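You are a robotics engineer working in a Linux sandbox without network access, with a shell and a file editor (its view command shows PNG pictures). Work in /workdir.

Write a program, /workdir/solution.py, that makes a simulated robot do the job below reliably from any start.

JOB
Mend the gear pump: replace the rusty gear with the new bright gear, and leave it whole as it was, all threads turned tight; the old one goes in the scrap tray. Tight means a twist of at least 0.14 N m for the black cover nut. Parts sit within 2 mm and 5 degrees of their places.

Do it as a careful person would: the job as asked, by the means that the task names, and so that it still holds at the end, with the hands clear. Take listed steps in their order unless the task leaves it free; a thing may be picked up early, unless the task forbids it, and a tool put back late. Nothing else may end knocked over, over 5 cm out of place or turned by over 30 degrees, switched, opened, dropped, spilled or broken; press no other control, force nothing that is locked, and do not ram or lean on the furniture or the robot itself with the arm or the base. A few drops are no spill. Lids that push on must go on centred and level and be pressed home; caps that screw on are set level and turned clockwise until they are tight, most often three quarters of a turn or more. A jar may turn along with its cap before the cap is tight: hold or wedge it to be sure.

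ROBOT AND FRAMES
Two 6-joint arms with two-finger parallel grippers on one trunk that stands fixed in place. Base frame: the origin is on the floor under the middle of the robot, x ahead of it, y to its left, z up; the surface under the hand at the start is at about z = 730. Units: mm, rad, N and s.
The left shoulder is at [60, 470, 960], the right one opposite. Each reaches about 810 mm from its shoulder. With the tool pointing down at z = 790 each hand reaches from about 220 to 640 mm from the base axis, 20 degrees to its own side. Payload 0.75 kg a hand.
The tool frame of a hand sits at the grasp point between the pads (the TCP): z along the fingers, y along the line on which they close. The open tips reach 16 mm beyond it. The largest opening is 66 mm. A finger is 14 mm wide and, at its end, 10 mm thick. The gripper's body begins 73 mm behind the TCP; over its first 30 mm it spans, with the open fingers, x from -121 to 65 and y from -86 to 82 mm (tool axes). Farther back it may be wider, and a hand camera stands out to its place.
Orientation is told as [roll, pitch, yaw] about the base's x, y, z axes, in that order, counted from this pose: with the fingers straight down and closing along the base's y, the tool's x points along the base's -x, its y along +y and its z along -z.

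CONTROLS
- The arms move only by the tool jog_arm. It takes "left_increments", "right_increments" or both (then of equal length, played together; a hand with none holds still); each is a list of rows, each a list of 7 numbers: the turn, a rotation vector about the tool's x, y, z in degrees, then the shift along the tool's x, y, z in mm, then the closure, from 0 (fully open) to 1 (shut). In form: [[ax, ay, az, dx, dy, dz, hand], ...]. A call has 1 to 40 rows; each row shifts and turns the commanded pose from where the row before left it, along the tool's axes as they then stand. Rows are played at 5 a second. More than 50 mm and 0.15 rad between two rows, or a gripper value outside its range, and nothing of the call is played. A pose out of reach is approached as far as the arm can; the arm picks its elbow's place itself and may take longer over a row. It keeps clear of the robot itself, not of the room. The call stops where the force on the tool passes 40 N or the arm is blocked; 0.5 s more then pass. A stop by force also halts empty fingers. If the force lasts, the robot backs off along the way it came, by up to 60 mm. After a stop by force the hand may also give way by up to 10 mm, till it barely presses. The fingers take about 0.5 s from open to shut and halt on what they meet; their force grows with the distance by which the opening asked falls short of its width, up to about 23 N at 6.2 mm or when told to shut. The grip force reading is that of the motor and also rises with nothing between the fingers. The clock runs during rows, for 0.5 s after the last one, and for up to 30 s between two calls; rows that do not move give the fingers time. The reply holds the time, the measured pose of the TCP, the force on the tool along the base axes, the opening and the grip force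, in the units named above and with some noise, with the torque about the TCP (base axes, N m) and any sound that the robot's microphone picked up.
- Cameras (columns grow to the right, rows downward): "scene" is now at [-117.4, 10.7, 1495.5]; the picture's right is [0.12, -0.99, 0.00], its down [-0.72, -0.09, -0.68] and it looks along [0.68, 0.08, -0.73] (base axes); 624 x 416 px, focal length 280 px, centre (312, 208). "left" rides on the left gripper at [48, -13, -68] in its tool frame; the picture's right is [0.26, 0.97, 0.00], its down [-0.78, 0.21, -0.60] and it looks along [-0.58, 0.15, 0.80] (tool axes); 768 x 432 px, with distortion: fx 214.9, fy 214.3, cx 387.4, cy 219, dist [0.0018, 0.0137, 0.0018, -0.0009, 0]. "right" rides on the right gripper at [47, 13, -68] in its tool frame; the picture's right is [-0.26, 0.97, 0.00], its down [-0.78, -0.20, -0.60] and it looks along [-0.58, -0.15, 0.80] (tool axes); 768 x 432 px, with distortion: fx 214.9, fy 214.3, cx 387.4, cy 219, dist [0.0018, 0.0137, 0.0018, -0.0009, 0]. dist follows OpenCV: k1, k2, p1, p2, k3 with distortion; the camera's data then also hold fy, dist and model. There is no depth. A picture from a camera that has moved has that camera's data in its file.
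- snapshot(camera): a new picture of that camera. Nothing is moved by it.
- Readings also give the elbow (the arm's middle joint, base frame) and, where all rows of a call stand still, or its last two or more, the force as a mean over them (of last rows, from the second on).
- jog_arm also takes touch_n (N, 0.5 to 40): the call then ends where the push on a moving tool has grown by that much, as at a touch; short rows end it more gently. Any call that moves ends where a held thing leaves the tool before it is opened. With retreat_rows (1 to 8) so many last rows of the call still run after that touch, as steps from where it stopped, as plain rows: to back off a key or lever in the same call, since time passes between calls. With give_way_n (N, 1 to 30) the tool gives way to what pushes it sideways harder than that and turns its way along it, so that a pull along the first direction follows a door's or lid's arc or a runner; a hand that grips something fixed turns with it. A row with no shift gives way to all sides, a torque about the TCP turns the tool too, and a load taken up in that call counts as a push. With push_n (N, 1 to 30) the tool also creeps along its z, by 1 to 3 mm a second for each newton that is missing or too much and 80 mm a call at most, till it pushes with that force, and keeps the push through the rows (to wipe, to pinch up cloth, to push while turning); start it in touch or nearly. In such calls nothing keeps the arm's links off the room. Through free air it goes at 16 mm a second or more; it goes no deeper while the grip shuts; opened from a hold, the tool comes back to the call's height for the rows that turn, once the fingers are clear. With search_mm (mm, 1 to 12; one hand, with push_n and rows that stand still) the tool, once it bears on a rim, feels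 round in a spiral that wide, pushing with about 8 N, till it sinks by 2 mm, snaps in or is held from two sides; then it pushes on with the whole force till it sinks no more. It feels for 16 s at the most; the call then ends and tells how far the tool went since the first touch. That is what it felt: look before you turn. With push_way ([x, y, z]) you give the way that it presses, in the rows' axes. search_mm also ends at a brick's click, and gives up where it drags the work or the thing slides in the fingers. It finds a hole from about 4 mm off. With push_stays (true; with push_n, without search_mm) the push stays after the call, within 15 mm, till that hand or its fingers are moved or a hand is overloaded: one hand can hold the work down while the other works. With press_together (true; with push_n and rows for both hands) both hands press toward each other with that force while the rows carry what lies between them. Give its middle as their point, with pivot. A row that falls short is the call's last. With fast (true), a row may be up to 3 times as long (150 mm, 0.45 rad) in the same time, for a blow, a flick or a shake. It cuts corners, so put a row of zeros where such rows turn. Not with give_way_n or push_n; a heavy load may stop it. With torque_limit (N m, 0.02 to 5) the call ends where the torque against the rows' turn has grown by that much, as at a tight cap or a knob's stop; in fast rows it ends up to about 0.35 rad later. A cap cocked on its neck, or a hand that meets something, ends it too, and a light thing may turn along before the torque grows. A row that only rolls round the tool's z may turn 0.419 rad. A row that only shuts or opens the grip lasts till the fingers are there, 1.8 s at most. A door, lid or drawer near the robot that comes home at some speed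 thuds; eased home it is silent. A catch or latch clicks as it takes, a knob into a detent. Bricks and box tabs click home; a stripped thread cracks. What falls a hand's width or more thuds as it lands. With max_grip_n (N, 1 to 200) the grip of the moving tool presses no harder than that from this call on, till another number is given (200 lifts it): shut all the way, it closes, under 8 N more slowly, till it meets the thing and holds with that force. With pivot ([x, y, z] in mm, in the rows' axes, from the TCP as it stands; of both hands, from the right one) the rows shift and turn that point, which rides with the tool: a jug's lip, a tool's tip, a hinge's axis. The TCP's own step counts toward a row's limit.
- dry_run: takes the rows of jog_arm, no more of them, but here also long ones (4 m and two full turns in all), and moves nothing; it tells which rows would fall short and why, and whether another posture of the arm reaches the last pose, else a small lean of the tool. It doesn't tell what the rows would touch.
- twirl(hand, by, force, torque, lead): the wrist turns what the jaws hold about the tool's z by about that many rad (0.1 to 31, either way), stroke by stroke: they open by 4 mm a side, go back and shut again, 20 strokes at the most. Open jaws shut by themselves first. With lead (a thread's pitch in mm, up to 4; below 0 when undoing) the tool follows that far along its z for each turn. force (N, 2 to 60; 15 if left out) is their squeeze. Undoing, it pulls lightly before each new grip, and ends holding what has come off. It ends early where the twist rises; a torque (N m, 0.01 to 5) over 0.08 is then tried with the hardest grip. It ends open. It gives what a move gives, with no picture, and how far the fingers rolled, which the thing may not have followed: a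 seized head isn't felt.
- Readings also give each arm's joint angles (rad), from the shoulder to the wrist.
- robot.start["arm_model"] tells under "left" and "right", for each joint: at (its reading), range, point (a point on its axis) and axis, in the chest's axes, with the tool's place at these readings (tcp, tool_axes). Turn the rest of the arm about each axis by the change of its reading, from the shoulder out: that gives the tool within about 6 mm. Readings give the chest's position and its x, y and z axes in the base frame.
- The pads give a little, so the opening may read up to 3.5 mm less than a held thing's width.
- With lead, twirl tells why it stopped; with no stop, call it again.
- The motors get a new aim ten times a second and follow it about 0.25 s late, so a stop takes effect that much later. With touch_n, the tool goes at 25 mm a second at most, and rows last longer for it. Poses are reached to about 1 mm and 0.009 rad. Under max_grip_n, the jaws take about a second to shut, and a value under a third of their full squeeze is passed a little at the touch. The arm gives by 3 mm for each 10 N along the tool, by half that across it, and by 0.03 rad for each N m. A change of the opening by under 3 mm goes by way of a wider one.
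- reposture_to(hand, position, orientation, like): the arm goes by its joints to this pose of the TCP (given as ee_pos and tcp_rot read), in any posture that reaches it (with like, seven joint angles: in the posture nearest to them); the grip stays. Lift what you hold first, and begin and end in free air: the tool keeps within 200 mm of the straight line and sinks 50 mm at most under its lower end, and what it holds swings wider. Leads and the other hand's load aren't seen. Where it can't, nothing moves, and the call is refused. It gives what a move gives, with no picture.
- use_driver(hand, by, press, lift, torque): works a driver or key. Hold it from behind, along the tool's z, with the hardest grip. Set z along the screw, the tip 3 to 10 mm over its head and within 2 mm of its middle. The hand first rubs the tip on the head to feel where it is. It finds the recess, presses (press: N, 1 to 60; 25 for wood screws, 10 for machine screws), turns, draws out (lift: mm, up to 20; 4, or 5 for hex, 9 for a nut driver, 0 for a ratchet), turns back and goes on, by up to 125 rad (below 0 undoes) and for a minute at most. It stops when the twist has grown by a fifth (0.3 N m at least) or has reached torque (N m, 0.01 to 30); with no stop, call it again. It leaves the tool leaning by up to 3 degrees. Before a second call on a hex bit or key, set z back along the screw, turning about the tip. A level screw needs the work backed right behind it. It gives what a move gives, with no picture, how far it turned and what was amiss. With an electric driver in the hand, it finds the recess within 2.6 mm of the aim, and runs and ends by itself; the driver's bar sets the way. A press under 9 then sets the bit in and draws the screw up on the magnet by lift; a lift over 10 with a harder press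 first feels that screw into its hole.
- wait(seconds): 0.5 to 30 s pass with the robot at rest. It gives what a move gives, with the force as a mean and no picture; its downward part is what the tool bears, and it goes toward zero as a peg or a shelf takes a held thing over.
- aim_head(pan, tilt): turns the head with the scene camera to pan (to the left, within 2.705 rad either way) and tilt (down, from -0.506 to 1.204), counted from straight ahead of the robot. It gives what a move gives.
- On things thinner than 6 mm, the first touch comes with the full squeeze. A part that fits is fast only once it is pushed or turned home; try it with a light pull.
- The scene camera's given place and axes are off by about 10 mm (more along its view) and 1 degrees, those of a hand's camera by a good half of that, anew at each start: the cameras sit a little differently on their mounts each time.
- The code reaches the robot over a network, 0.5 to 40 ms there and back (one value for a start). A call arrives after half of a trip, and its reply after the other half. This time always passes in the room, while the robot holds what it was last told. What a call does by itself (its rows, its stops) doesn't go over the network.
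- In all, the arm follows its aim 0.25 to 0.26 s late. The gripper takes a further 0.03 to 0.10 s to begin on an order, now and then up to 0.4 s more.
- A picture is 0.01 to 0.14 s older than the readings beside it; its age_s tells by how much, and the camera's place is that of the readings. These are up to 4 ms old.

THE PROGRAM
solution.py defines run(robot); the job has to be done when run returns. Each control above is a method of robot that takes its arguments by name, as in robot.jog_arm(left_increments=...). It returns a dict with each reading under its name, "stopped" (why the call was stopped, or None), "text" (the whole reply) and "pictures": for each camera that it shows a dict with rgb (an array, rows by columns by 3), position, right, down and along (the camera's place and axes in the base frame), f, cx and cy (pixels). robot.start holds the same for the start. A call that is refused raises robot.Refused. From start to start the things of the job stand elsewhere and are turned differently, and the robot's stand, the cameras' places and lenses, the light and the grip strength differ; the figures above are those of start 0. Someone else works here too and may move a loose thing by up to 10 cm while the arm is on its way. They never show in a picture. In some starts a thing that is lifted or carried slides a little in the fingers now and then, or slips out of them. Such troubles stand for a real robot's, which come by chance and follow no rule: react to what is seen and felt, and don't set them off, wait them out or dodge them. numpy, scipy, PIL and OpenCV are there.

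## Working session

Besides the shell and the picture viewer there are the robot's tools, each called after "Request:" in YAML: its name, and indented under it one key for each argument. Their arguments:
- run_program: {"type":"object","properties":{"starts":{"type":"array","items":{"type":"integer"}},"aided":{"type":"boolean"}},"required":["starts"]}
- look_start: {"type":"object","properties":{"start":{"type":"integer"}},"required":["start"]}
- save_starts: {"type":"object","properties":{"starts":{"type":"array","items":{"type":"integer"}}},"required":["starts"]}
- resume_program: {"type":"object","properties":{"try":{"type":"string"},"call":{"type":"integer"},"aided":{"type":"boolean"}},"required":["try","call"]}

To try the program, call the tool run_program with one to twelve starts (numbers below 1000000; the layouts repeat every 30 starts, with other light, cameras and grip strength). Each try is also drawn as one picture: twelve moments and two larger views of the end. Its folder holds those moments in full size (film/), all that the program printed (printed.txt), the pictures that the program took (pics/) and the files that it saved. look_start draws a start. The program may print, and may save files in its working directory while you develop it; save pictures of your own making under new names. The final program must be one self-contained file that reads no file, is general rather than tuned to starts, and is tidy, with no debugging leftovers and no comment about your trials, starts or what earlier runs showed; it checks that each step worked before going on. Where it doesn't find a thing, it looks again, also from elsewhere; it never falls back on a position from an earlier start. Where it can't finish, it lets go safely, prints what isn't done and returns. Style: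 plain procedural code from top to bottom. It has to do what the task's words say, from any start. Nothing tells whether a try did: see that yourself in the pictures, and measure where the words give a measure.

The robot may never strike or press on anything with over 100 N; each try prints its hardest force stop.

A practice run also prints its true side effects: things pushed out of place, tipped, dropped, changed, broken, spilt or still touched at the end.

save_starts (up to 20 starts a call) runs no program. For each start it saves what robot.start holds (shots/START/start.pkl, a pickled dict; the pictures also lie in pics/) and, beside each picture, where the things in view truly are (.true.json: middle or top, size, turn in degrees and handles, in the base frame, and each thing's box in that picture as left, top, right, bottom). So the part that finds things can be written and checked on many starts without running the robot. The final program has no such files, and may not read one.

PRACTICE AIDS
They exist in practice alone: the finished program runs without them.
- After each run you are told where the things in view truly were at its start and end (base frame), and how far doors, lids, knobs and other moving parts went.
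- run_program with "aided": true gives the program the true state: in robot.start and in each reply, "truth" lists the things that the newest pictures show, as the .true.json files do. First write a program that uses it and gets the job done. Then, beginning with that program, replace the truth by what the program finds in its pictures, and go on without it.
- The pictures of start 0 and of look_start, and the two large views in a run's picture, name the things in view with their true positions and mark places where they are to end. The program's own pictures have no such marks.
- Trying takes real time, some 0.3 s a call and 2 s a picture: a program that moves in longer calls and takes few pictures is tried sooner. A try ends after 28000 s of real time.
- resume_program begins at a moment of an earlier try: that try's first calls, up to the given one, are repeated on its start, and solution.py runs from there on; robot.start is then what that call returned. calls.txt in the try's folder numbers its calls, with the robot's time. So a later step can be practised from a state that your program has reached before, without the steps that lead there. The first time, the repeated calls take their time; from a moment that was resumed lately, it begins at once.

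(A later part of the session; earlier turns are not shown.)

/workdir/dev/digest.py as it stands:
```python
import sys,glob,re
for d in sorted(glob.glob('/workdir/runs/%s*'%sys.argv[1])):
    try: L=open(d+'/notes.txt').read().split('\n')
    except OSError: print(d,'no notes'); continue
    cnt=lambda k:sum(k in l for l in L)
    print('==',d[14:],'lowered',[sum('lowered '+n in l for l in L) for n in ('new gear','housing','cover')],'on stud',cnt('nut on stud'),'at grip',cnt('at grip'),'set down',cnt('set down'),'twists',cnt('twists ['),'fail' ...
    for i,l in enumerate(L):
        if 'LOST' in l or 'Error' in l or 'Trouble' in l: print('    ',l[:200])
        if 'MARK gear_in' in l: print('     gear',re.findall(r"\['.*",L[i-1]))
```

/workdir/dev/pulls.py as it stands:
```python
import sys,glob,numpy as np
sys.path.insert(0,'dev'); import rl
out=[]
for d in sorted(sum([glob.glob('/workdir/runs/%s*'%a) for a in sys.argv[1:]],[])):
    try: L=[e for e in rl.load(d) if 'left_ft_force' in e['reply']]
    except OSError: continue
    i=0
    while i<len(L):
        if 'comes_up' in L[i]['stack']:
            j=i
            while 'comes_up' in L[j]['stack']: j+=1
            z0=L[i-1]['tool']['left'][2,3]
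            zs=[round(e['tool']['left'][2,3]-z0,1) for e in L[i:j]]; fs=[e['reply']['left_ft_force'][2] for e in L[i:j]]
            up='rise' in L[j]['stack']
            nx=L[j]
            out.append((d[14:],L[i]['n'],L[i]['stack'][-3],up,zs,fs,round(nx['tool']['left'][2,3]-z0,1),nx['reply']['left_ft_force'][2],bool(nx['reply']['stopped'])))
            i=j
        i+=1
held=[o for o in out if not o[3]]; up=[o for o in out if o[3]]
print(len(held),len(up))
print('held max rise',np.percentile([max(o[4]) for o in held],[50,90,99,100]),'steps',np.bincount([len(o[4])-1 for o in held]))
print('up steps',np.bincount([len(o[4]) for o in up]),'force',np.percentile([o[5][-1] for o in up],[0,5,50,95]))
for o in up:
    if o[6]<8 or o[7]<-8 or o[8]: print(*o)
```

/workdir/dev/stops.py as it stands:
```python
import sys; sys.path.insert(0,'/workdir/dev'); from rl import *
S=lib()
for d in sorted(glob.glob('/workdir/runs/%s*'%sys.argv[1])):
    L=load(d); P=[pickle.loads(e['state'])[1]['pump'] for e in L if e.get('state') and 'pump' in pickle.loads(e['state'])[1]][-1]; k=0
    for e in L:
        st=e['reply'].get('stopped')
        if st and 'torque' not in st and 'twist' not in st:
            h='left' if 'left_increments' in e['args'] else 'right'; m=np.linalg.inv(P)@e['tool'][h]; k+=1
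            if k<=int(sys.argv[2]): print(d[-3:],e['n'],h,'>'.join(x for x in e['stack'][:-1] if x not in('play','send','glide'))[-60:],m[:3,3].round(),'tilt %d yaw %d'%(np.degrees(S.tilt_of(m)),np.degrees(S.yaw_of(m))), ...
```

Request:
run_program:
  starts: [549,579,345,397]
  aided: true

```text
start 549: the program ran to its end; ended at 639 s after 401 calls; force stops 3, the hardest at 46 N; side effects: none; picture: runs/045_start549/film.png
truly, at the start (base frame, mm): bright gear middle [500.0, -128.0, 764.0], turned -77.0 degrees; blue gear housing middle [475.0, 71.0, 792.0], turned -90.0 degrees; gold pump cover middle [475.0, 71.0, 814.0], turned -90.0 degrees; black cover nut middle [475.0, 116.0, 827.0], turned -90.0 degrees; black cover nut middle [457.0, 27.0, 827.0], turned -90.0 degrees; scrap tray top [312.0, -56.0, 734.0], turned -96.0 degrees; yellow nut driver middle [545.0, 230.0, 804.0], turned -90.0 degrees; scrap tray middle [312.0, -56.0, 744.0], turned -96.0 degrees; forged piston middle [365.0, -341.0, 791.0], turned -90.0 degrees; gear carton middle [500.0, -128.0, 740.0], turned -77.0 degrees; black guide plate middle [343.0, 478.0, 764.0], turned -90.0 degrees; rocker stud middle [335.0, 538.0, 761.0], turned 90.0 degrees; red pin button middle [365.0, -447.0, 747.0], turned 90.0 degrees
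truly, at the end (base frame, mm): bright gear middle [500.0, -128.0, 764.0], turned -77.0 degrees; blue gear housing middle [475.0, 71.0, 792.0], turned -90.0 degrees; gold pump cover middle [475.0, 71.0, 814.0], turned -90.0 degrees; black cover nut middle [387.0, 319.0, 735.0], turned 31.0 degrees; black cover nut middle [457.0, 27.0, 827.0], turned -90.0 degrees; black cover nut middle [492.0, 27.0, 827.0], turned 135.0 degrees; scrap tray top [312.0, -56.0, 734.0], turned -96.0 degrees; forged piston middle [365.0, -341.0, 791.0], turned -90.0 degrees; black guide plate middle [343.0, 478.0, 764.0], turned -90.0 degrees; red pin button middle [365.0, -447.0, 747.0], turned 90.0 degrees; steel wrist pin middle [365.0, -495.0, 769.0], turned 90.0 degrees; rocker stud middle [335.0, 538.0, 761.0], turned 90.0 degrees; rocker stud middle [335.0, 574.0, 761.0], turned 90.0 degrees; silver spring retainer middle [335.0, 615.0, 758.0], turned 90.0 degrees; yellow nut driver middle [545.0, 230.0, 804.0], turned -90.0 degrees; scrap tray middle [312.0, -56.0, 744.0], turned -96.0 degrees
The third nut stands 0.27 N m, as read at the wrist.
calls 401 cpu 59

start 579: the program ran to its end; ended at 581 s after 350 calls; force stops 0; side effects: none; picture: runs/045_start579/film.png
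truly, at the start (base frame, mm): bright gear middle [500.0, -129.0, 764.0], turned -77.0 degrees; blue gear housing middle [475.0, 70.0, 792.0], turned -90.0 degrees; gold pump cover middle [475.0, 70.0, 814.0], turned -90.0 degrees; black cover nut middle [457.0, 27.0, 827.0], turned -90.0 degrees; black cover nut middle [492.0, 27.0, 827.0], turned -90.0 degrees; scrap tray top [312.0, -56.0, 734.0], turned -96.0 degrees; scrap tray middle [312.0, -56.0, 744.0], turned -96.0 degrees; yellow nut driver middle [545.0, 230.0, 804.0], turned -90.0 degrees; forged piston middle [365.0, -341.0, 791.0], turned -90.0 degrees; gear carton middle [500.0, -129.0, 740.0], turned -77.0 degrees; black guide plate middle [343.0, 478.0, 764.0], turned -90.0 degrees; rocker stud middle [335.0, 538.0, 761.0], turned 90.0 degrees
truly, at the end (base frame, mm): bright gear middle [500.0, -129.0, 764.0], turned -77.0 degrees; blue gear housing middle [475.0, 71.0, 792.0], turned -90.0 degrees; gold pump cover middle [475.0, 70.0, 814.0], turned -90.0 degrees; black cover nut middle [315.0, 317.0, 735.0], turned 31.0 degrees; black cover nut middle [458.0, 27.0, 827.0], turned -90.0 degrees; black cover nut middle [493.0, 27.0, 827.0], turned 76.0 degrees; scrap tray top [312.0, -56.0, 734.0], turned -96.0 degrees; forged piston middle [365.0, -341.0, 791.0], turned -90.0 degrees; black guide plate middle [343.0, 478.0, 764.0], turned -90.0 degrees; red pin button middle [365.0, -447.0, 747.0], turned 90.0 degrees; steel wrist pin middle [365.0, -495.0, 769.0], turned 90.0 degrees; rocker stud middle [335.0, 538.0, 761.0], turned 90.0 degrees; rocker stud middle [335.0, 574.0, 761.0], turned 90.0 degrees; silver spring retainer middle [335.0, 615.0, 758.0], turned 90.0 degrees; yellow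 nut driver middle [545.0, 230.0, 804.0], turned -90.0 degrees; scrap tray middle [312.0, -56.0, 744.0], turned -96.0 degrees
The third nut stands 0.26 N m, as read at the wrist.
calls 350 cpu 47

start 345: the program ran to its end; ended at 581 s after 363 calls; force stops 0; side effects: none; picture: runs/045_start345/film.png
truly, at the start (base frame, mm): bright gear middle [490.0, -51.0, 764.0], turned -100.0 degrees; blue gear housing middle [425.0, 120.0, 792.0], turned -90.0 degrees; gold pump cover middle [425.0, 120.0, 814.0], turned -90.0 degrees; black cover nut middle [425.0, 166.0, 827.0], turned -90.0 degrees; black cover nut middle [407.0, 77.0, 827.0], turned -90.0 degrees; black cover nut middle [442.0, 77.0, 827.0], turned -90.0 degrees; scrap tray top [352.0, -34.0, 734.0], turned 174.0 degrees; yellow nut driver middle [495.0, 280.0, 804.0], turned -90.0 degrees; scrap tray middle [352.0, -34.0, 744.0], turned 174.0 degrees; forged piston middle [315.0, -291.0, 791.0], turned -90.0 degrees; gear carton middle [490.0, -51.0, 740.0], turned -100.0 degrees; gear pump leaflet middle [707.0, 98.0, 863.0], turned -96.0 degrees; black guide plate middle [293.0, 528.0, 764.0], turned -90.0 degrees; rocker stud middle [285.0, 588.0, 761.0], turned 90.0 degrees
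truly, at the end (base frame, mm): bright gear middle [490.0, -51.0, 764.0], turned -100.0 degrees; blue gear housing middle [425.0, 120.0, 792.0], turned -90.0 degrees; gold pump cover middle [425.0, 120.0, 814.0], turned -90.0 degrees; black cover nut middle [408.0, 77.0, 827.0], turned -90.0 degrees; black cover nut middle [443.0, 77.0, 827.0], turned 135.0 degrees; scrap tray top [352.0, -34.0, 734.0], turned 174.0 degrees; forged piston middle [315.0, -291.0, 791.0], turned -90.0 degrees; steel wrist pin middle [315.0, -445.0, 769.0], turned 90.0 degrees; red pin button middle [315.0, -397.0, 747.0], turned 90.0 degrees; black guide plate middle [293.0, 528.0, 764.0], turned -90.0 degrees; rocker stud middle [285.0, 588.0, 761.0], turned 90.0 degrees; yellow nut driver middle [495.0, 280.0, 804.0], turned -90.0 degrees; rocker stud middle [285.0, 624.0, 761.0], turned 90.0 degrees; silver spring retainer middle [285.0, 665.0, 758.0], turned 90.0 degrees; scrap tray middle [352.0, -34.0, 744.0], turned 174.0 degrees; bushed connecting rod middle [315.0, -652.0, 742.0], turned -90.0 degrees
The third nut stands 0.27 N m, as read at the wrist.
calls 363 cpu 41

start 397: the program ran to its end; ended at 580 s after 368 calls; force stops 0; side effects: none; picture: runs/045_start397/film.png
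truly, at the start (base frame, mm): bright gear middle [521.0, -64.0, 764.0], turned -84.0 degrees; blue gear housing middle [425.0, 71.0, 792.0], turned -90.0 degrees; gold pump cover middle [425.0, 71.0, 814.0], turned -90.0 degrees; black cover nut middle [425.0, 116.0, 827.0], turned -90.0 degrees; black cover nut middle [407.0, 27.0, 827.0], turned -90.0 degrees; black cover nut middle [442.0, 27.0, 827.0], turned -90.0 degrees; scrap tray top [326.0, -78.0, 734.0], turned -105.0 degrees; yellow nut driver middle [495.0, 230.0, 804.0], turned -90.0 degrees; scrap tray middle [326.0, -78.0, 744.0], turned -105.0 degrees; forged piston middle [315.0, -341.0, 791.0], turned -90.0 degrees; gear carton middle [521.0, -64.0, 740.0], turned -84.0 degrees; black guide plate middle [293.0, 478.0, 764.0], turned -90.0 degrees; red pin button middle [315.0, -447.0, 747.0], turned 90.0 degrees; gear pump leaflet middle [707.0, 32.0, 863.0], turned -85.0 degrees; steel wrist pin middle [315.0, -495.0, 769.0], turned 90.0 degrees; rocker stud middle [285.0, 538.0, 761.0], turned 90.0 degrees
truly, at the end (base frame, mm): bright gear middle [521.0, -64.0, 764.0], turned -84.0 degrees; blue gear housing middle [425.0, 71.0, 792.0], turned -90.0 degrees; gold pump cover middle [425.0, 71.0, 814.0], turned -90.0 degrees; black cover nut middle [407.0, 27.0, 827.0], turned -90.0 degrees; black cover nut middle [442.0, 27.0, 827.0], turned 130.0 degrees; scrap tray top [326.0, -78.0, 734.0], turned -105.0 degrees; forged piston middle [315.0, -341.0, 791.0], turned -90.0 degrees; black guide plate middle [293.0, 478.0, 764.0], turned -90.0 degrees; red pin button middle [315.0, -447.0, 747.0], turned 90.0 degrees; steel wrist pin middle [315.0, -495.0, 769.0], turned 90.0 degrees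; rocker stud middle [285.0, 538.0, 761.0], turned 90.0 degrees; rocker stud middle [285.0, 574.0, 761.0], turned 90.0 degrees; yellow nut driver middle [495.0, 230.0, 804.0], turned -90.0 degrees; silver spring retainer middle [285.0, 615.0, 758.0], turned 90.0 degrees; scrap tray middle [326.0, -78.0, 744.0], turned -105.0 degrees; black valve spring middle [285.0, 707.0, 771.0], turned 90.0 degrees
The third nut stands 0.26 N m, as read at the wrist.
calls 368 cpu 39
```

```bash
cd /workdir; for d in runs/045_*; do echo == $d; grep "FAKE\|RESULT\|LOST\|first turn\|Error" $d/notes.txt | cut -c1-190; done; python dev/stops.py 045 6 | cut -c1-220; python dev/pulls.py 045; python dev/digest.py 045
```

```text
== runs/045_start345
96: FAKE up
98: RESULT after unscrew third nut
100: LOST third nut [  8.05 -12.15  92.76   0.01   0.14 107.55] ['[0, 46, 50] y-90 t0', '[-18, -43, 50] y-90 t0', '[18, -43, 56] y-75 t0']
166: RESULT third nut ['[0, 46, 50] y-90 t0', '[-18, -43, 50] y-90 t0', '[-128, 249, -42] y31 t0']
207: FAKE up
209: RESULT after unscrew first nut
211: LOST first nut [  0.52  50.32 101.7   -0.13  -0.12 116.25] ['[0, 46, 56] y-92 t0', '[-18, -43, 50] y-90 t0', '[-128, 249, -42] y31 t0']
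264: RESULT first nut ['[-91, 247, -42] y30 t0', '[-18, -43, 50] y-90 t0', '[-128, 249, -42] y31 t0']
302: first turn [  19.21  -44.07   65.54    1.4     2.49 -178.67] [-1.7 -0.4  9.7] 12.6
361: RESULT third nut ['[-91, 247, -42] y30 t0', '[-17, -43, 50] y-90 t0', '[18, -43, 50] y135 t0']
== runs/045_start397
95: FAKE up
97: LOST third nut [ 18.52 -45.    81.33  -0.18  -0.02 116.19] ['[0, 45, 50] y-90 t0', '[-18, -44, 50] y-90 t0', '[17, -44, 56] y-94 t0']
99: RESULT after unscrew None
157: RESULT third nut ['[0, 45, 50] y-90 t0', '[-18, -44, 50] y-90 t0', '[-124, 249, -42] y29 t0']
198: FAKE up
200: RESULT after unscrew first nut
202: LOST first nut [  0.6   50.63 102.36  -0.22  -0.12 115.06] ['[0, 45, 56] y-92 t0', '[-18, -44, 50] y-90 t0', '[-124, 249, -42] y29 t0']
255: RESULT first nut ['[-88, 248, -42] y29 t0', '[-18, -44, 50] y-90 t0', '[-124, 249, -42] y29 t0']
286: first turn [ 19.14 -43.4   67.11  -0.61  -3.06 177.09] [-4.6  7.3  8. ] 12.1
366: RESULT third nut ['[-88, 248, -42] y29 t0', '[-18, -44, 50] y-90 t0', '[17, -44, 50] y130 t0']
== runs/045_start549
97: FAKE up
99: LOST third nut [ 16.62 -44.13  87.51 -10.63   2.48 116.06] ['[0, 45, 50] y-90 t0', '[-18, -44, 50] y-90 t0', '[17, -44, 56] y-95 t0']
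101: RESULT after unscrew None
164: RESULT third nut ['[0, 45, 50] y-90 t0', '[-18, -44, 50] y-90 t0', '[-126, 249, -42] y31 t0']
200: FAKE up
202: LOST first nut [  2.61  43.32  85.14  -0.4    0.14 120.97] ['[0, 45, 56] y-89 t0', '[-18, -44, 50] y-90 t0', '[-126, 249, -42] y31 t0']
204: RESULT after unscrew None
254: RESULT first nut ['[-88, 248, -42] y31 t0', '[-18, -44, 50] y-90 t0', '[-126, 249, -42] y31 t0']
295: first turn [  15.47  -43.13   68.6    11.41   -7.92 -179.33] [-5.9  3.3  1.4] 12.8
399: RESULT third nut ['[-88, 248, -42] y31 t0', '[-18, -44, 50] y-90 t0', '[17, -44, 50] y135 t0']
== runs/045_start579
113: FAKE up
115: LOST third nut [ 15.62 -43.9   87.39 -10.    -0.07  87.87] ['[0, 46, 50] y-90 t0', '[-18, -43, 50] y-90 t0', '[18, -43, 56] y-123 t0']
117: RESULT after unscrew None
166: RESULT third nut ['[0, 46, 50] y-90 t0', '[-18, -43, 50] y-90 t0', '[-124, 247, -42] y-29 t0']
204: FAKE up
206: RESULT after unscrew first nut
208: LOST first nut [-16.19  67.55  99.55  -1.22   0.04 106.19] ['[0, 46, 56] y-92 t0', '[-18, -43, 50] y-90 t0', '[-124, 247, -42] y-29 t0']
267: RESULT first nut ['[-160, 247, -42] y31 t0', '[-18, -43, 50] y-90 t0', '[-124, 247, -42] y-29 t0']
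297: first turn [  16.24  -42.19   67.43    9.72   -8.04 -179.54] [ 2.2 -1.1  6.8] 12.6
348: RESULT third nut ['[-160, 247, -42] y31 t0', '[-17, -43, 50] y-90 t0', '[18, -43, 50] y76 t0']
345 99 left park>set_down>arrives>travel [  8. -12.  93.] tilt 0 yaw 107 [-7.0, 6.8, -0.7] stopped in row 5 (left hand): the held t
345 210 left park>set_down>arrives>travel [  1.  50. 102.] tilt 0 yaw 116 [-6.6, 4.3, 0.2] stopped in row 3 (left hand): the held t
397 96 left run>main>unscrew>rise [ 19. -45.  81.] tilt 0 yaw 116 [5.5, -6.8, 1.6] stopped in row 5 (left hand): the held t
397 201 left park>set_down>arrives>travel [  1.  51. 102.] tilt 0 yaw 115 [-5.6, 6.3, -0.1] stopped in row 4 (left hand): the held t
549 98 left run>main>unscrew>rise [ 17. -44.  88.] tilt 9 yaw 116 [6.6, -6.1, 1.2] stopped in row 5 (left hand): the held t
549 201 left run>main>unscrew>rise [ 3. 43. 85.] tilt 0 yaw 120 [4.6, -4.5, 1.0] stopped in row 5 (left hand): the held t
549 345 left fit_nut>screw_home>new_stroke>settle>trim [ 28. -22.  61.] tilt 6 yaw 124 [7.5, -4.9, 6.8] stopped in row 2 (left hand): the force 
549 350 left fit_nut>screw_home>new_stroke>settle>trim [ 30. -22.  62.] tilt 7 yaw 124 [3.5, -5.8, 8.6] stopped in row 2 (left hand): the force 
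549 354 left fit_nut>screw_home>new_stroke>settle>trim [ 32. -21.  62.] tilt 7 yaw 125 [10.6, -5.9, 7.1] stopped in row 2 (left hand): the force 
579 71 left _run_code><module>>run>main>unscrew>roll [ 14. -45.  75.] tilt 8 yaw 91 [-8.7, 8.0, -1.1] stopped in row 14 (left hand): the held 
579 114 left run>main>unscrew>rise [ 16. -44.  87.] tilt 9 yaw 88 [5.8, -5.6, 1.0] stopped in row 5 (left hand): the held t
579 207 left park>set_down>arrives>travel [-16.  68. 100.] tilt 1 yaw 106 [-8.0, 6.1, -0.8] stopped in row 5 (left hand): the held t
12 8
held max rise [0.4  0.97 1.09 1.1 ] steps [0 3 4 0 0 3 2]
up steps [0 0 0 0 0 0 3 3 1 1] force [-2.8  -2.69 -1.7  -0.35]
== 045_start345 lowered [0, 0, 0] on stud 1 at grip 1 set down 2 twists 2 fail 0 regrip 1 blind 0 noload 0
     100: LOST third nut [  8.05 -12.15  92.76   0.01   0.14 107.55] ['[0, 46, 50] y-90 t0', '[-18, -43, 50] y-90 t0', '[18, -43, 56] y-75 t0']
     211: LOST first nut [  0.52  50.32 101.7   -0.13  -0.12 116.25] ['[0, 46, 56] y-92 t0', '[-18, -43, 50] y-90 t0', '[-128, 249, -42] y31 t0']
== 045_start397 lowered [0, 0, 0] on stud 1 at grip 1 set down 2 twists 2 fail 0 regrip 5 blind 0 noload 0
     97: LOST third nut [ 18.52 -45.    81.33  -0.18  -0.02 116.19] ['[0, 45, 50] y-90 t0', '[-18, -44, 50] y-90 t0', '[17, -44, 56] y-94 t0']
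     202: LOST first nut [  0.6   50.63 102.36  -0.22  -0.12 115.06] ['[0, 45, 56] y-92 t0', '[-18, -44, 50] y-90 t0', '[-124, 249, -42] y29 t0']
== 045_start549 lowered [0, 0, 0] on stud 1 at grip 1 set down 2 twists 2 fail 0 regrip 7 blind 1 noload 0
     99: LOST third nut [ 16.62 -44.13  87.51 -10.63   2.48 116.06] ['[0, 45, 50] y-90 t0', '[-18, -44, 50] y-90 t0', '[17, -44, 56] y-95 t0']
     202: LOST first nut [  2.61  43.32  85.14  -0.4    0.14 120.97] ['[0, 45, 56] y-89 t0', '[-18, -44, 50] y-90 t0', '[-126, 249, -42] y31 t0']
== 045_start579 lowered [0, 0, 0] on stud 1 at grip 1 set down 2 twists 2 fail 0 regrip 1 blind 0 noload 0
     115: LOST third nut [ 15.62 -43.9   87.39 -10.    -0.07  87.87] ['[0, 46, 50] y-90 t0', '[-18, -43, 50] y-90 t0', '[18, -43, 56] y-123 t0']
     208: LOST first nut [-16.19  67.55  99.55  -1.22   0.04 106.19] ['[0, 46, 56] y-92 t0', '[-18, -43, 50] y-90 t0', '[-124, 247, -42] y-29 t0']
```

```bash
cd /workdir; python dev/rl.py 045_start549 316 372 left | cut -c1-215; awk -F: '$1>290' runs/045_start549/notes.txt | cut -c1-200
```

```text
316 jog_a roll 14 P [493.1  26.9 842.5] [-10.2   2.9 120.2] F [6.3, -6.5, 0.9] T [0.11, 0.1, -0.04] w 21.8 0.1   
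317 jog_a play 3 P [492.9  27.7 840.9] [-10.    2.7 120.3] F [-2.1, 2.1, -1.0] T [-0.37, 0.03, -0.01] w 12.3 33.0   
318 jog_a play 3 P [492.9  27.7 840.9] [-10.    2.7 120.3] F [-0.4, 1.4, -1.0] T [-0.11, -0.1, 0.02] w 22.6 0.1   
319 jog_a play 2 P [493.2  27.4 841.6] [-10.2   2.7 120.3] F [-0.4, 1.1, -0.6] T [-0.09, -0.07, 0.04] w 22.6 0.1   
320 jog_a play 2 P [492.9  27.7 840.9] [-10.    2.7 120.3] F [1.6, -1.6, 0.1] T [-0.07, -0.01, 0.01] w 22.6 0.1   
321 jog_a play 2 P [492.9  27.7 840.9] [-10.    2.7 120.3] F [1.6, -1.5, -0.5] T [-0.08, -0.05, 0.0] w 22.6 0.0   
322 jog_a play 3 P [492.5  27.6 841.8] [ -9.7   3.  120.4] F [3.6, -2.9, 1.1] T [-0.07, 0.42, 0.06] w 12.4 33.1   
323 jog_a roll 27 P [492.5  28.  840.5] [   9.1   -9.3 -178.5] F [-1.8, 0.1, -0.6] T [0.11, 0.07, 0.01] w 13.0 32.8 {'torque_limit': 0.13}  
324 jog_a play 3 P [492.9  27.6 843.3] [   9.3   -9.4 -178.5] F [4.6, -4.9, 0.5] T [0.13, 0.09, -0.03] w 22.1 0.0   
325 jog_a roll 14 P [493.5  26.5 843.5] [-10.3   2.9 120.3] F [4.9, -5.0, 0.6] T [0.08, 0.05, -0.04] w 22.1 0.1   
326 jog_a play 3 P [493.4  26.7 842.6] [-10.3   3.  120.6] F [11.7, -11.7, 5.1] T [0.09, 0.19, 0.01] w 12.4 33.4   
327 jog_a roll 27 P [493.2  27.8 842.4] [   9.5   -9.4 -178.5] F [3.6, -3.9, 0.6] T [0.23, 0.13, -0.01] w 12.6 32.7 {'torque_limit': 0.13}  
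328 jog_a play 3 P [492.8  28.3 840.3] [   9.4   -9.3 -178.4] F [6.8, -6.0, 0.9] T [0.13, 0.07, -0.03] w 21.4 0.1   
329 jog_a roll 14 P [491.8  28.2 837.5] [ -9.7   2.8 120.5] F [-5.9, 5.7, -1.8] T [-0.12, -0.14, 0.0] w 21.4 0.2   
330 jog_a play 2 P [492.   28.1 840.2] [ -9.7   2.8 120.8] F [0.5, -1.1, -0.5] T [0.12, 0.11, -0.03] w 21.4 0.1   
331 jog_a play 3 P [492.6  28.3 840.5] [ -9.9   2.8 120.8] F [8.2, -6.0, 6.8] T [0.2, 0.3, -0.06] w 12.5 33.1   
332 jog_a roll 27 P [491.5  27.3 841.1] [   9.1   -9.3 -178.1] F [-3.8, 1.7, 2.5] T [0.13, -0.01, 0.06] w 12.4 32.9 {'torque_limit': 0.13}  
333 jog_a play 3 P [492.1  27.8 838.8] [   9.2   -9.6 -178.2] F [8.5, -9.0, 7.2] T [0.3, 0.16, -0.02] w 22.0 0.4   
334 jog_a roll 14 P [494.8  27.9 846.5] [-10.5   3.  121. ] F [0.0, 0.1, 1.3] T [0.01, 0.05, 0.01] w 21.9 0.1   
335 jog_a play 2 P [493.3  28.  840.7] [-10.1   3.3 121.8] F [3.6, -2.8, 2.2] T [0.11, 0.09, -0.05] w 21.9 0.0   
336 jog_a play 3 P [493.3  27.9 840.4] [-10.    3.3 121.8] F [3.2, -2.3, 4.7] T [-0.1, 0.21, -0.05] w 12.2 32.4   
337 jog_a roll 27 P [493.1  27.4 840.6] [   9.    -9.3 -177.2] F [-0.1, 0.7, 6.5] T [0.24, 0.19, -0.04] w 12.7 32.9 {'torque_limit': 0.13}  
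338 jog_a play 3 P [493.5  27.5 838.9] [   9.3   -9.4 -177.3] F [10.0, -9.7, 3.6] T [0.15, 0.13, 0.0] w 21.5 0.0   
339 jog_a roll 14 P [494.   29.2 837.9] [ -9.9   2.8 122.1] F [-2.5, 4.1, -1.6] T [-0.11, -0.06, 0.05] w 21.5 0.0   
340 jog_a play 2 P [491.8  27.2 840.5] [ -9.6   3.4 122.1] F [-6.6, 5.9, -1.3] T [-0.12, -0.14, -0.04] w 21.5 0.0   
341 jog_a play 3 P [492.6  27.5 841.3] [-10.1   3.3 122.1] F [7.5, -7.4, 6.8] T [0.08, 0.26, -0.07] w 12.3 33.3   
342 jog_a roll 27 P [492.5  27.7 841.5] [   9.1  -10.  -176.8] F [6.9, -5.3, 8.4] T [0.21, 0.23, -0.01] w 12.2 32.7 {'torque_limit': 0.13}  
343 jog_a play 3 P [493.4  28.6 838.8] [   9.3   -9.4 -177.1] F [-7.1, 7.0, 4.3] T [0.05, -0.02, 0.0] w 22.2 0.1   
344 jog_a roll 14 P [504.2  47.1 838.1] [ -8.4   0.3 121.8] F [-14.2, 23.7, 6.5] T [0.21, 0.08, -0.42] w 21.8 0.0   
345 jog_a play 2 P [504.4  47.8 837.2] [ -8.2   0.5 122.9] F [7.5, -4.9, 6.8] T [0.11, 0.16, -0.01] w 21.8 0.1  stopped in row 2 (left hand): the force on the tool passed its limit at 40 N (the readings are from aft
346 jog_a play 3 P [496.2  41.4 836.7] [ -7.9   1.1 122.1] F [5.3, 4.6, 1.9] T [0.41, 0.46, -0.16] w 0.2 23.5   ['stops so far: 1, the hardest at 40 N']
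347 jog_a play 3 P [506.   48.2 837.9] [ -9.    0.6 122.3] F [8.5, 6.1, -2.2] T [0.31, 0.29, -0.25] w 21.1 0.0   ['stops so far: 1, the hardest at 40 N']
348 jog_a play 2 P [505.1  47.4 838.5] [ -9.    0.6 123. ] F [-11.8, 32.8, -11.2] T [0.45, -0.03, -0.31] w 20.3 0.0   ['stops so far: 1, the hardest at 40 N']
349 jog_a play 2 P [505.5  46.9 837.8] [ -9.6   0.8 123. ] F [4.1, 26.4, 5.7] T [0.89, 0.5, -0.75] w 20.3 0.1   ['stops so far: 1, the hardest at 40 N']
350 jog_a play 2 P [506.4  47.8 838.1] [ -9.5   0.8 123.1] F [3.5, -5.8, 8.6] T [0.04, 0.26, -0.01] w 21.9 0.0  stopped in row 2 (left hand): the force on the tool passed its limit at 46 N (the readings are from aft
351 jog_a play 3 P [497.8  42.1 836.9] [ -8.7   1.2 122.3] F [-8.8, 17.4, -1.3] T [0.27, 0.32, -0.09] w 0.0 25.8   ['stops so far: 2, the hardest at 46 N']
352 jog_a play 3 P [507.1  48.2 837.8] [ -9.8   0.5 122.7] F [-4.9, 19.6, 0.3] T [0.18, 0.02, -0.2] w 20.7 0.1   ['stops so far: 2, the hardest at 46 N']
353 jog_a play 2 P [507.   47.8 837.8] [ -9.6   0.6 122.9] F [-14.6, 35.4, -1.1] T [0.34, -0.07, -0.41] w 20.7 0.0   ['stops so far: 2, the hardest at 46 N']
354 jog_a play 2 P [508.5  48.9 837.9] [ -9.7   0.7 124. ] F [10.6, -5.9, 7.1] T [0.07, 0.28, 0.03] w 23.3 0.1  stopped in row 2 (left hand): the force on the tool passed its limit at 40 N (the readings are from aft
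355 jog_a play 3 P [503.   40.7 840.7] [-10.    1.7 123.3] F [-7.7, 16.6, -5.1] T [0.02, -0.13, -0.01] w 0.1 22.8   ['stops so far: 3, the hardest at 46 N']
356 jog_a play 5 P [489.9  27.6 873.9] [-10.3   3.3 121.9] F [-0.9, 1.8, -3.1] T [-0.09, -0.15, 0.01] w 0.1 22.7   ['stops so far: 3, the hardest at 46 N']
357 jog_a play 1 P [489.3  26.4 875.2] [-10.5   3.4 121.8] F [10.7, -10.2, 0.1] T [0.05, 0.01, 0.01] w 0.1 22.2   ['stops so far: 3, the hardest at 46 N']
358 jog_a play 3 P [489.   26.7 874.5] [-10.4   3.4 121.8] F [9.9, -9.4, 0.8] T [0.02, 0.05, -0.01] w 0.1 22.1   ['stops so far: 3, the hardest at 46 N']
359 jog_a play 3 P [487.3  27.4 869.5] [ -9.8   3.5 121.8] F [12.6, -11.2, 0.5] T [0.14, 0.06, -0.01] w 23.9 0.0   ['stops so far: 3, the hardest at 46 N']
360 jog_a roll 1 P [487.1  27.5 869.1] [ -9.7   3.4 121.8] F [11.6, -10.7, 0.4] T [0.15, 0.06, -0.01] w 23.9 0.2   ['stops so far: 3, the hardest at 46 N']
361 jog_a play 4 P [490.8  24.9 861.7] [-10.8   3.5 121.6] F [-10.3, 9.5, 0.5] T [0.03, 0.11, 0.0] w 23.9 0.1   ['stops so far: 3, the hardest at 46 N']
362 jog_a play 2 P [493.   27.1 860.1] [-10.1   3.  121.7] F [-11.8, 10.1, -1.6] T [-0.15, -0.09, 0.0] w 23.9 0.0   ['stops so far: 3, the hardest at 46 N']
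363 jog_a play 2 P [493.4  26.7 860.2] [-10.3   3.1 121.7] F [-2.1, 1.9, 1.4] T [0.08, 0.15, 0.04] w 23.9 0.1   ['stops so far: 3, the hardest at 46 N']
364 jog_a play 2 P [492.2  29.3 851.7] [ -9.1   2.5 121.7] F [-6.8, 6.0, 0.7] T [-0.04, -0.03, 0.0] w 23.9 0.0   ['stops so far: 3, the hardest at 46 N']
365 jog_a play 2 P [493.5  27.4 849.2] [ -9.4   2.8 121.7] F [-5.2, 5.0, -0.1] T [0.06, 0.03, -0.02] w 23.9 0.1   ['stops so far: 3, the hardest at 46 N']
366 jog_a play 2 P [493.9  26.4 847.3] [ -9.7   3.  121.7] F [3.6, -3.7, 2.4] T [0.14, 0.09, -0.02] w 23.9 0.0   ['stops so far: 3, the hardest at 46 N']
367 jog_a play 2 P [492.3  27.8 843.1] [ -8.9   2.9 121.7] F [-8.7, 7.2, -0.4] T [-0.12, -0.08, 0.01] w 23.9 0.2   ['stops so far: 3, the hardest at 46 N']
368 jog_a play 2 P [493.3  26.8 838.1] [ -9.1   2.9 121.7] F [4.9, -5.3, 2.0] T [0.14, 0.08, -0.04] w 23.9 0.0   ['stops so far: 3, the hardest at 46 N']
369 jog_a play 2 P [492.2  27.4 837.7] [ -8.6   2.9 121.8] F [10.9, -9.5, 8.3] T [0.07, 0.18, -0.05] w 23.8 0.0   ['stops so far: 3, the hardest at 46 N']
370 jog_a play 2 P [492.   29.3 837.8] [ -8.    2.7 121.9] F [-5.1, 4.2, 0.8] T [0.02, -0.03, 0.03] w 23.8 0.1   ['stops so far: 3, the hardest at 46 N']
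371 jog_a play 2 P [493.3  27.4 845.2] [ -8.6   3.  121.9] F [-6.1, 4.9, 1.5] T [0.11, 0.12, 0.01] w 23.8 0.0   ['stops so far: 3, the hardest at 46 N']
372 jog_a play 3 P [493.   27.  844.8] [ -9.9   2.9 121.3] F [10.5, -9.9, 2.1] T [0.08, 0.18, -0.07] w 12.1 32.8   ['stops so far: 3, the hardest at 46 N']
293: nut on stud [ 0.44 -0.44 50.17] [-12.4  13.7   6.2]
295: first turn [  15.47  -43.13   68.6    11.41   -7.92 -179.33] [-5.9  3.3  1.4] 12.8
308: regrip [ 0.1  -0.22  3.09]
314: run down 599.54 12.8 [  16.61  -41.56   66.07    9.58   -9.2  -178.1 ] 0.01
317: regrip [-0.12 -0.22  2.79]
323: run down 899.08 13.0 [  15.94  -41.72   64.22    9.15   -9.21 -177.69] 0.01
327: run down 1198.91 12.6 [  16.7   -41.92   66.11    9.52   -9.34 -177.68] -0.01
332: run down 1498.34 12.4 [  14.93  -42.46   64.79    9.08   -9.24 -177.29] 0.06
337: run down 1797.83 12.7 [  16.52  -42.3    64.28    8.98   -9.25 -176.38] -0.04
342: run down 2097.48 12.2 [  16.    -42.     65.22    9.12   -9.93 -176.02] -0.01
346: regrip [ -3.4  -13.9    3.67]
351: regrip [ -4.99 -14.58   3.52]
372: regrip [-0.28  0.49 -4.46]
377: regrip [ 0.36 -0.48  3.07]
387: twists [0.   0.02 0.18 0.18 0.23 0.23 0.31] 12.75 12.4 [ 15.6  -42.3   65.15  -9.65   1.5  104.44]
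387: run down 2115.19 12.4 [ 15.6  -42.3   65.15  -9.65   1.5  104.44] 0.31
396: twists [0.   0.05 0.29 0.34] 12.75 12.5 [ 15.91 -42.06  63.69  -9.77   1.25 102.82]
396: run down 2118.74 12.5 [ 15.91 -42.06  63.69  -9.77   1.25 102.82] 0.34
399: RESULT third nut ['[-88, 248, -42] y31 t0', '[-18, -44, 50] y-90 t0', '[17, -44, 50] y135 t0']
```

```bash
cd /workdir; python dev/rl.py 045_start549 332 358 left j | cut -c1-215; python dev/rl.py 045_start579 60 84 left | cut -c1-215
```

```text
332 ['screw_home', 'roll'] 27 q [ 0.76  1.04  0.6   0.09  1.39 -2.28] dq [    3.     3.    -8.    -2.     7. -5226.] lag before [  0. -23.  -7.   0.   0.   0.]
333 ['slacken', 'play'] 3 q [ 0.76  1.03  0.61  0.09  1.37 -2.28] dq [ -2.  -3.  14.   2. -14.  -5.] lag before [ -3. -26.   1.   2.  -7. -10.]
334 ['new_stroke', 'roll'] 14 q [0.75 1.03 0.59 0.09 1.39 2.95] dq [  -3.   -2.  -21.    0.   15. 5232.] lag before [ -1. -19. -10.   0.   5.   5.]
335 ['trim', 'play'] 2 q [0.75 1.03 0.61 0.1  1.37 2.96] dq [  0.   0.  19.   5. -15.  13.] lag before [  2. -17.  11.   0. -10.   9.]
336 ['slacken', 'play'] 3 q [0.75 1.04 0.6  0.1  1.38 2.96] dq [ 0.  4. -7.  0.  5.  1.] lag before [  2. -17.  12.   3.  -7.  -2.]
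337 ['screw_home', 'roll'] 27 q [ 0.76  1.05  0.58  0.09  1.4  -2.26] dq [    3.    10.   -21.    -7.    16. -5227.] lag before [ 4. -8. -6. -6.  2. -1.]
338 ['slacken', 'play'] 3 q [ 0.76  1.04  0.59  0.09  1.38 -2.26] dq [  0.  -2.  10.  -2. -11.  -2.] lag before [  1. -18.  15.   1. -14. -10.]
339 ['new_stroke', 'roll'] 14 q [0.75 1.04 0.61 0.09 1.38 2.97] dq [  -3.   -5.   13.    2.   -7. 5235.] lag before [ -0. -44.  17.   4.  -8.   2.]
340 ['trim', 'play'] 2 q [0.76 1.04 0.6  0.1  1.39 2.97] dq [ 2.  0. -9.  9. 11.  1.] lag before [  3. -39.   4.   2.  -1.   3.]
341 ['slacken', 'play'] 3 q [0.76 1.03 0.61 0.09 1.37 2.97] dq [  0.  -9.  16.  -4. -14.   0.] lag before [  1. -39.  13.   3. -12.   2.]
342 ['screw_home', 'roll'] 27 q [ 0.76  1.03  0.61  0.09  1.37 -2.26] dq [    0.    -1.     1.    -1.     0. -5230.] lag before [  1. -21.  -3.  -4.   1.   0.]
343 ['slacken', 'play'] 3 q [ 0.76  1.04  0.61  0.09  1.38 -2.26] dq [ 0.  8. -7. -6.  3. -4.] lag before [  1. -20.  -4.  -3.   1.  -6.]
344 ['new_stroke', 'roll'] 14 q [0.73 1.04 0.59 0.06 1.41 2.94] dq [ -26.    6.  -12.  -24.   37. 5205.] lag before [ 1. -2. -9.  3.  3.  4.]
345 ['trim', 'play'] 2 q [0.73 1.05 0.59 0.07 1.42 2.96] dq [-2.  3. -3.  3.  3. 17.] lag before [ 27.  -8.   3.  27. -34.  35.]
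346 ['slacken', 'play'] 3 q [0.74 1.04 0.61 0.07 1.41 2.96] dq [ 14. -10.  21.   9. -10.  -2.] lag before [0. 0. 0. 0. 0. 0.]
347 ['jaws', 'play'] 3 q [0.73 1.03 0.61 0.07 1.4  2.95] dq [-16.  -2.   1. -10. -12. -10.] lag before [ 17. -37.  -2.  17. -32.   2.]
348 ['trim', 'play'] 2 q [0.73 1.03 0.62 0.07 1.4  2.96] dq [ 2. -2.  2.  0.  0. 14.] lag before [ 33. -35.  -3.  27. -20.  12.]
349 ['trim', 'play'] 2 q [0.73 1.02 0.64 0.07 1.38 2.96] dq [  0.  -8.  19.   0. -20.   2.] lag before [ 60. -33.  -5.  49. -42.  20.]
350 ['trim', 'play'] 2 q [0.73 1.03 0.63 0.07 1.38 2.96] dq [-2.  3. -7.  0.  6.  0.] lag before [ 85. -25. -24.  71. -33.  33.]
351 ['slacken', 'play'] 3 q [0.74 1.02 0.64 0.07 1.38 2.96] dq [14. -3.  9.  8.  3. -2.] lag before [0. 0. 0. 0. 0. 0.]
352 ['jaws', 'play'] 3 q [0.73 1.02 0.64 0.06 1.37 2.96] dq [-14.   0.  -2. -12. -10.  -5.] lag before [ 19.  11. -37.  19.  -7.   2.]
353 ['trim', 'play'] 2 q [0.73 1.03 0.62 0.06 1.38 2.96] dq [  0.   5. -10.   2.   7.   3.] lag before [ 33.  11. -35.  31.   3.   7.]
354 ['trim', 'play'] 2 q [0.72 1.03 0.62 0.06 1.38 2.98] dq [-3.  1. -2.  0.  0. 16.] lag before [ 62.   6. -25.  54. -23.  24.]
355 ['slacken', 'play'] 3 q [0.73 1.03 0.62 0.07 1.38 2.97] dq [12. -1. -7. 12.  0. -2.] lag before [0. 0. 0. 0. 0. 0.]
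356 ['glide', 'play'] 5 q [0.76 1.   0.56 0.09 1.45 2.97] dq [ 24. -30. -51.  19.  69.  -2.] lag before [ 24.   6. -16.  17.  -4.   2.]
357 ['slacken', 'play'] 1 q [0.76 1.   0.56 0.09 1.45 2.97] dq [ 2. -2.  0.  0. -1.  0.] lag before [ -0. -22. -22.  -2.   6.  -2.]
358 ['glide', 'play'] 3 q [0.76 1.   0.57 0.09 1.45 2.97] dq [0. 0. 2. 0. 0. 0.] lag before [ -2. -18.   2.   0.  -2.   0.]
60 jog_a play 2 P [490.9  26.3 849.1] [ -8.6   8.7 179. ] F [-10.3, 10.4, -0.2] T [-0.06, -0.02, -0.03] w 24.1 0.1   
61 jog_a play 2 P [492.   25.2 844.5] [ -9.2   9.2 178.5] F [5.6, -5.3, 2.2] T [0.13, 0.09, -0.02] w 24.1 0.0   
62 jog_a play 2 P [491.1  26.1 839. ] [ -8.9   9.  178.5] F [2.5, -2.6, 5.2] T [0.15, -0.06, 0.05] w 24.3 0.5   
63 jog_a play 2 P [490.4  26.3 841.6] [ -8.5   8.7 178.1] F [-10.3, 9.9, -0.7] T [-0.08, -0.12, 0.04] w 24.3 0.1   
64 jog_a play 3 P [490.7  26.5 842.5] [ -8.7   8.7 178.2] F [7.6, -6.9, 3.6] T [0.3, 0.2, 0.0] w 12.5 23.7   
65 jog_a roll 14 P [491.   26.8 843.1] [ -9.5   2.3 117.9] F [8.2, -7.7, 3.6] T [0.23, 0.18, -0.04] w 12.4 23.9   
66 jog_a play 3 P [489.9  24.8 841.8] [ -9.8   2.8 118. ] F [11.0, -10.8, -1.2] T [0.1, 0.08, 0.01] w 22.4 0.1   
67 jog_a roll 14 P [491.1  24.3 844.6] [ -9.7   9.8 178.4] F [11.3, -9.7, -0.8] T [0.06, 0.13, 0.02] w 22.4 0.0   
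68 jog_a play 2 P [490.8  25.7 844.1] [ -9.6   9.1 177.9] F [0.1, 0.3, -2.3] T [-0.14, -0.07, 0.02] w 22.4 0.1   
69 jog_a play 2 P [490.8  25.7 843.5] [ -9.6   9.  177.8] F [7.8, -7.9, 0.1] T [0.1, 0.12, -0.02] w 22.4 0.1   
70 jog_a play 3 P [490.6  26.2 843.8] [ -9.6   9.  177.8] F [-3.0, 4.7, -7.5] T [-0.06, -0.08, -0.01] w 12.6 23.8   
71 jog_a roll 14 P [489.   22.9 852. ] [-9.5  0.1 89.9] F [-8.7, 8.0, -1.1] T [-0.11, -0.14, 0.01] w 0.0 16.9  stopped in row 14 (left hand): the held thing left the tool; the commanded pose is now the measured one 
72 jog_a play 1 P [489.2  22.2 852.4] [-9.7  0.2 89.1] F [-5.3, 4.7, -2.7] T [-0.05, -0.11, 0.01] w 0.0 17.1   
73 jog_a play 4 P [490.6  20.7 881.3] [-10.4   0.2  89. ] F [-10.2, 9.2, -0.6] T [-0.09, -0.16, 0.02] w 0.0 17.3   
74 jog_a play 3 P [490.4  20.6 881.3] [-10.4   0.2  89. ] F [3.1, -2.1, 1.3] T [0.11, 0.05, 0.01] w 23.9 0.0   
75 jog_a roll 14 P [489.9  21.9 871.1] [-10.3   6.1 149.5] F [3.3, -2.9, 0.9] T [0.01, 0.09, -0.03] w 23.9 0.0   
76 jog_a play 4 P [491.9  25.2 866. ] [-11.4   6.6 148.4] F [10.7, -11.8, 0.3] T [0.08, 0.1, 0.0] w 23.9 0.0   
77 jog_a play 2 P [491.   26.3 863.7] [-10.8   6.5 148.4] F [9.1, -9.1, -1.0] T [0.03, 0.03, 0.0] w 23.9 0.1   
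78 jog_a play 2 P [491.2  26.2 864.9] [-11.    6.5 148.4] F [6.3, -5.9, -1.4] T [0.05, 0.12, -0.01] w 23.9 0.0   
79 jog_a play 2 P [491.1  25.6 864.4] [-11.    6.7 147.8] F [3.1, -3.7, -0.7] T [0.03, 0.0, 0.01] w 23.9 0.0   
80 jog_a play 2 P [490.4  26.3 861.2] [-10.8   6.6 148. ] F [11.1, -10.1, -0.1] T [0.06, 0.11, -0.02] w 23.9 0.1   
81 jog_a play 2 P [491.   27.4 857.9] [-10.7   6.5 148.1] F [5.6, -6.0, -0.9] T [0.08, 0.03, -0.04] w 23.9 0.1   
82 jog_a play 2 P [490.8  25.9 857.8] [-11.1   6.8 148.3] F [11.1, -9.3, 1.0] T [0.11, 0.11, -0.02] w 23.9 0.0   
83 jog_a play 2 P [491.1  24.9 852.4] [-10.5   5.9 148.5] F [-11.1, 10.5, -1.3] T [-0.12, -0.09, 0.01] w 23.9 0.1   
84 jog_a play 2 P [490.   24.2 851.4] [-10.2   5.8 148.5] F [-2.9, 2.1, 1.8] T [-0.01, 0.07, -0.03] w 23.9 0.1   
```

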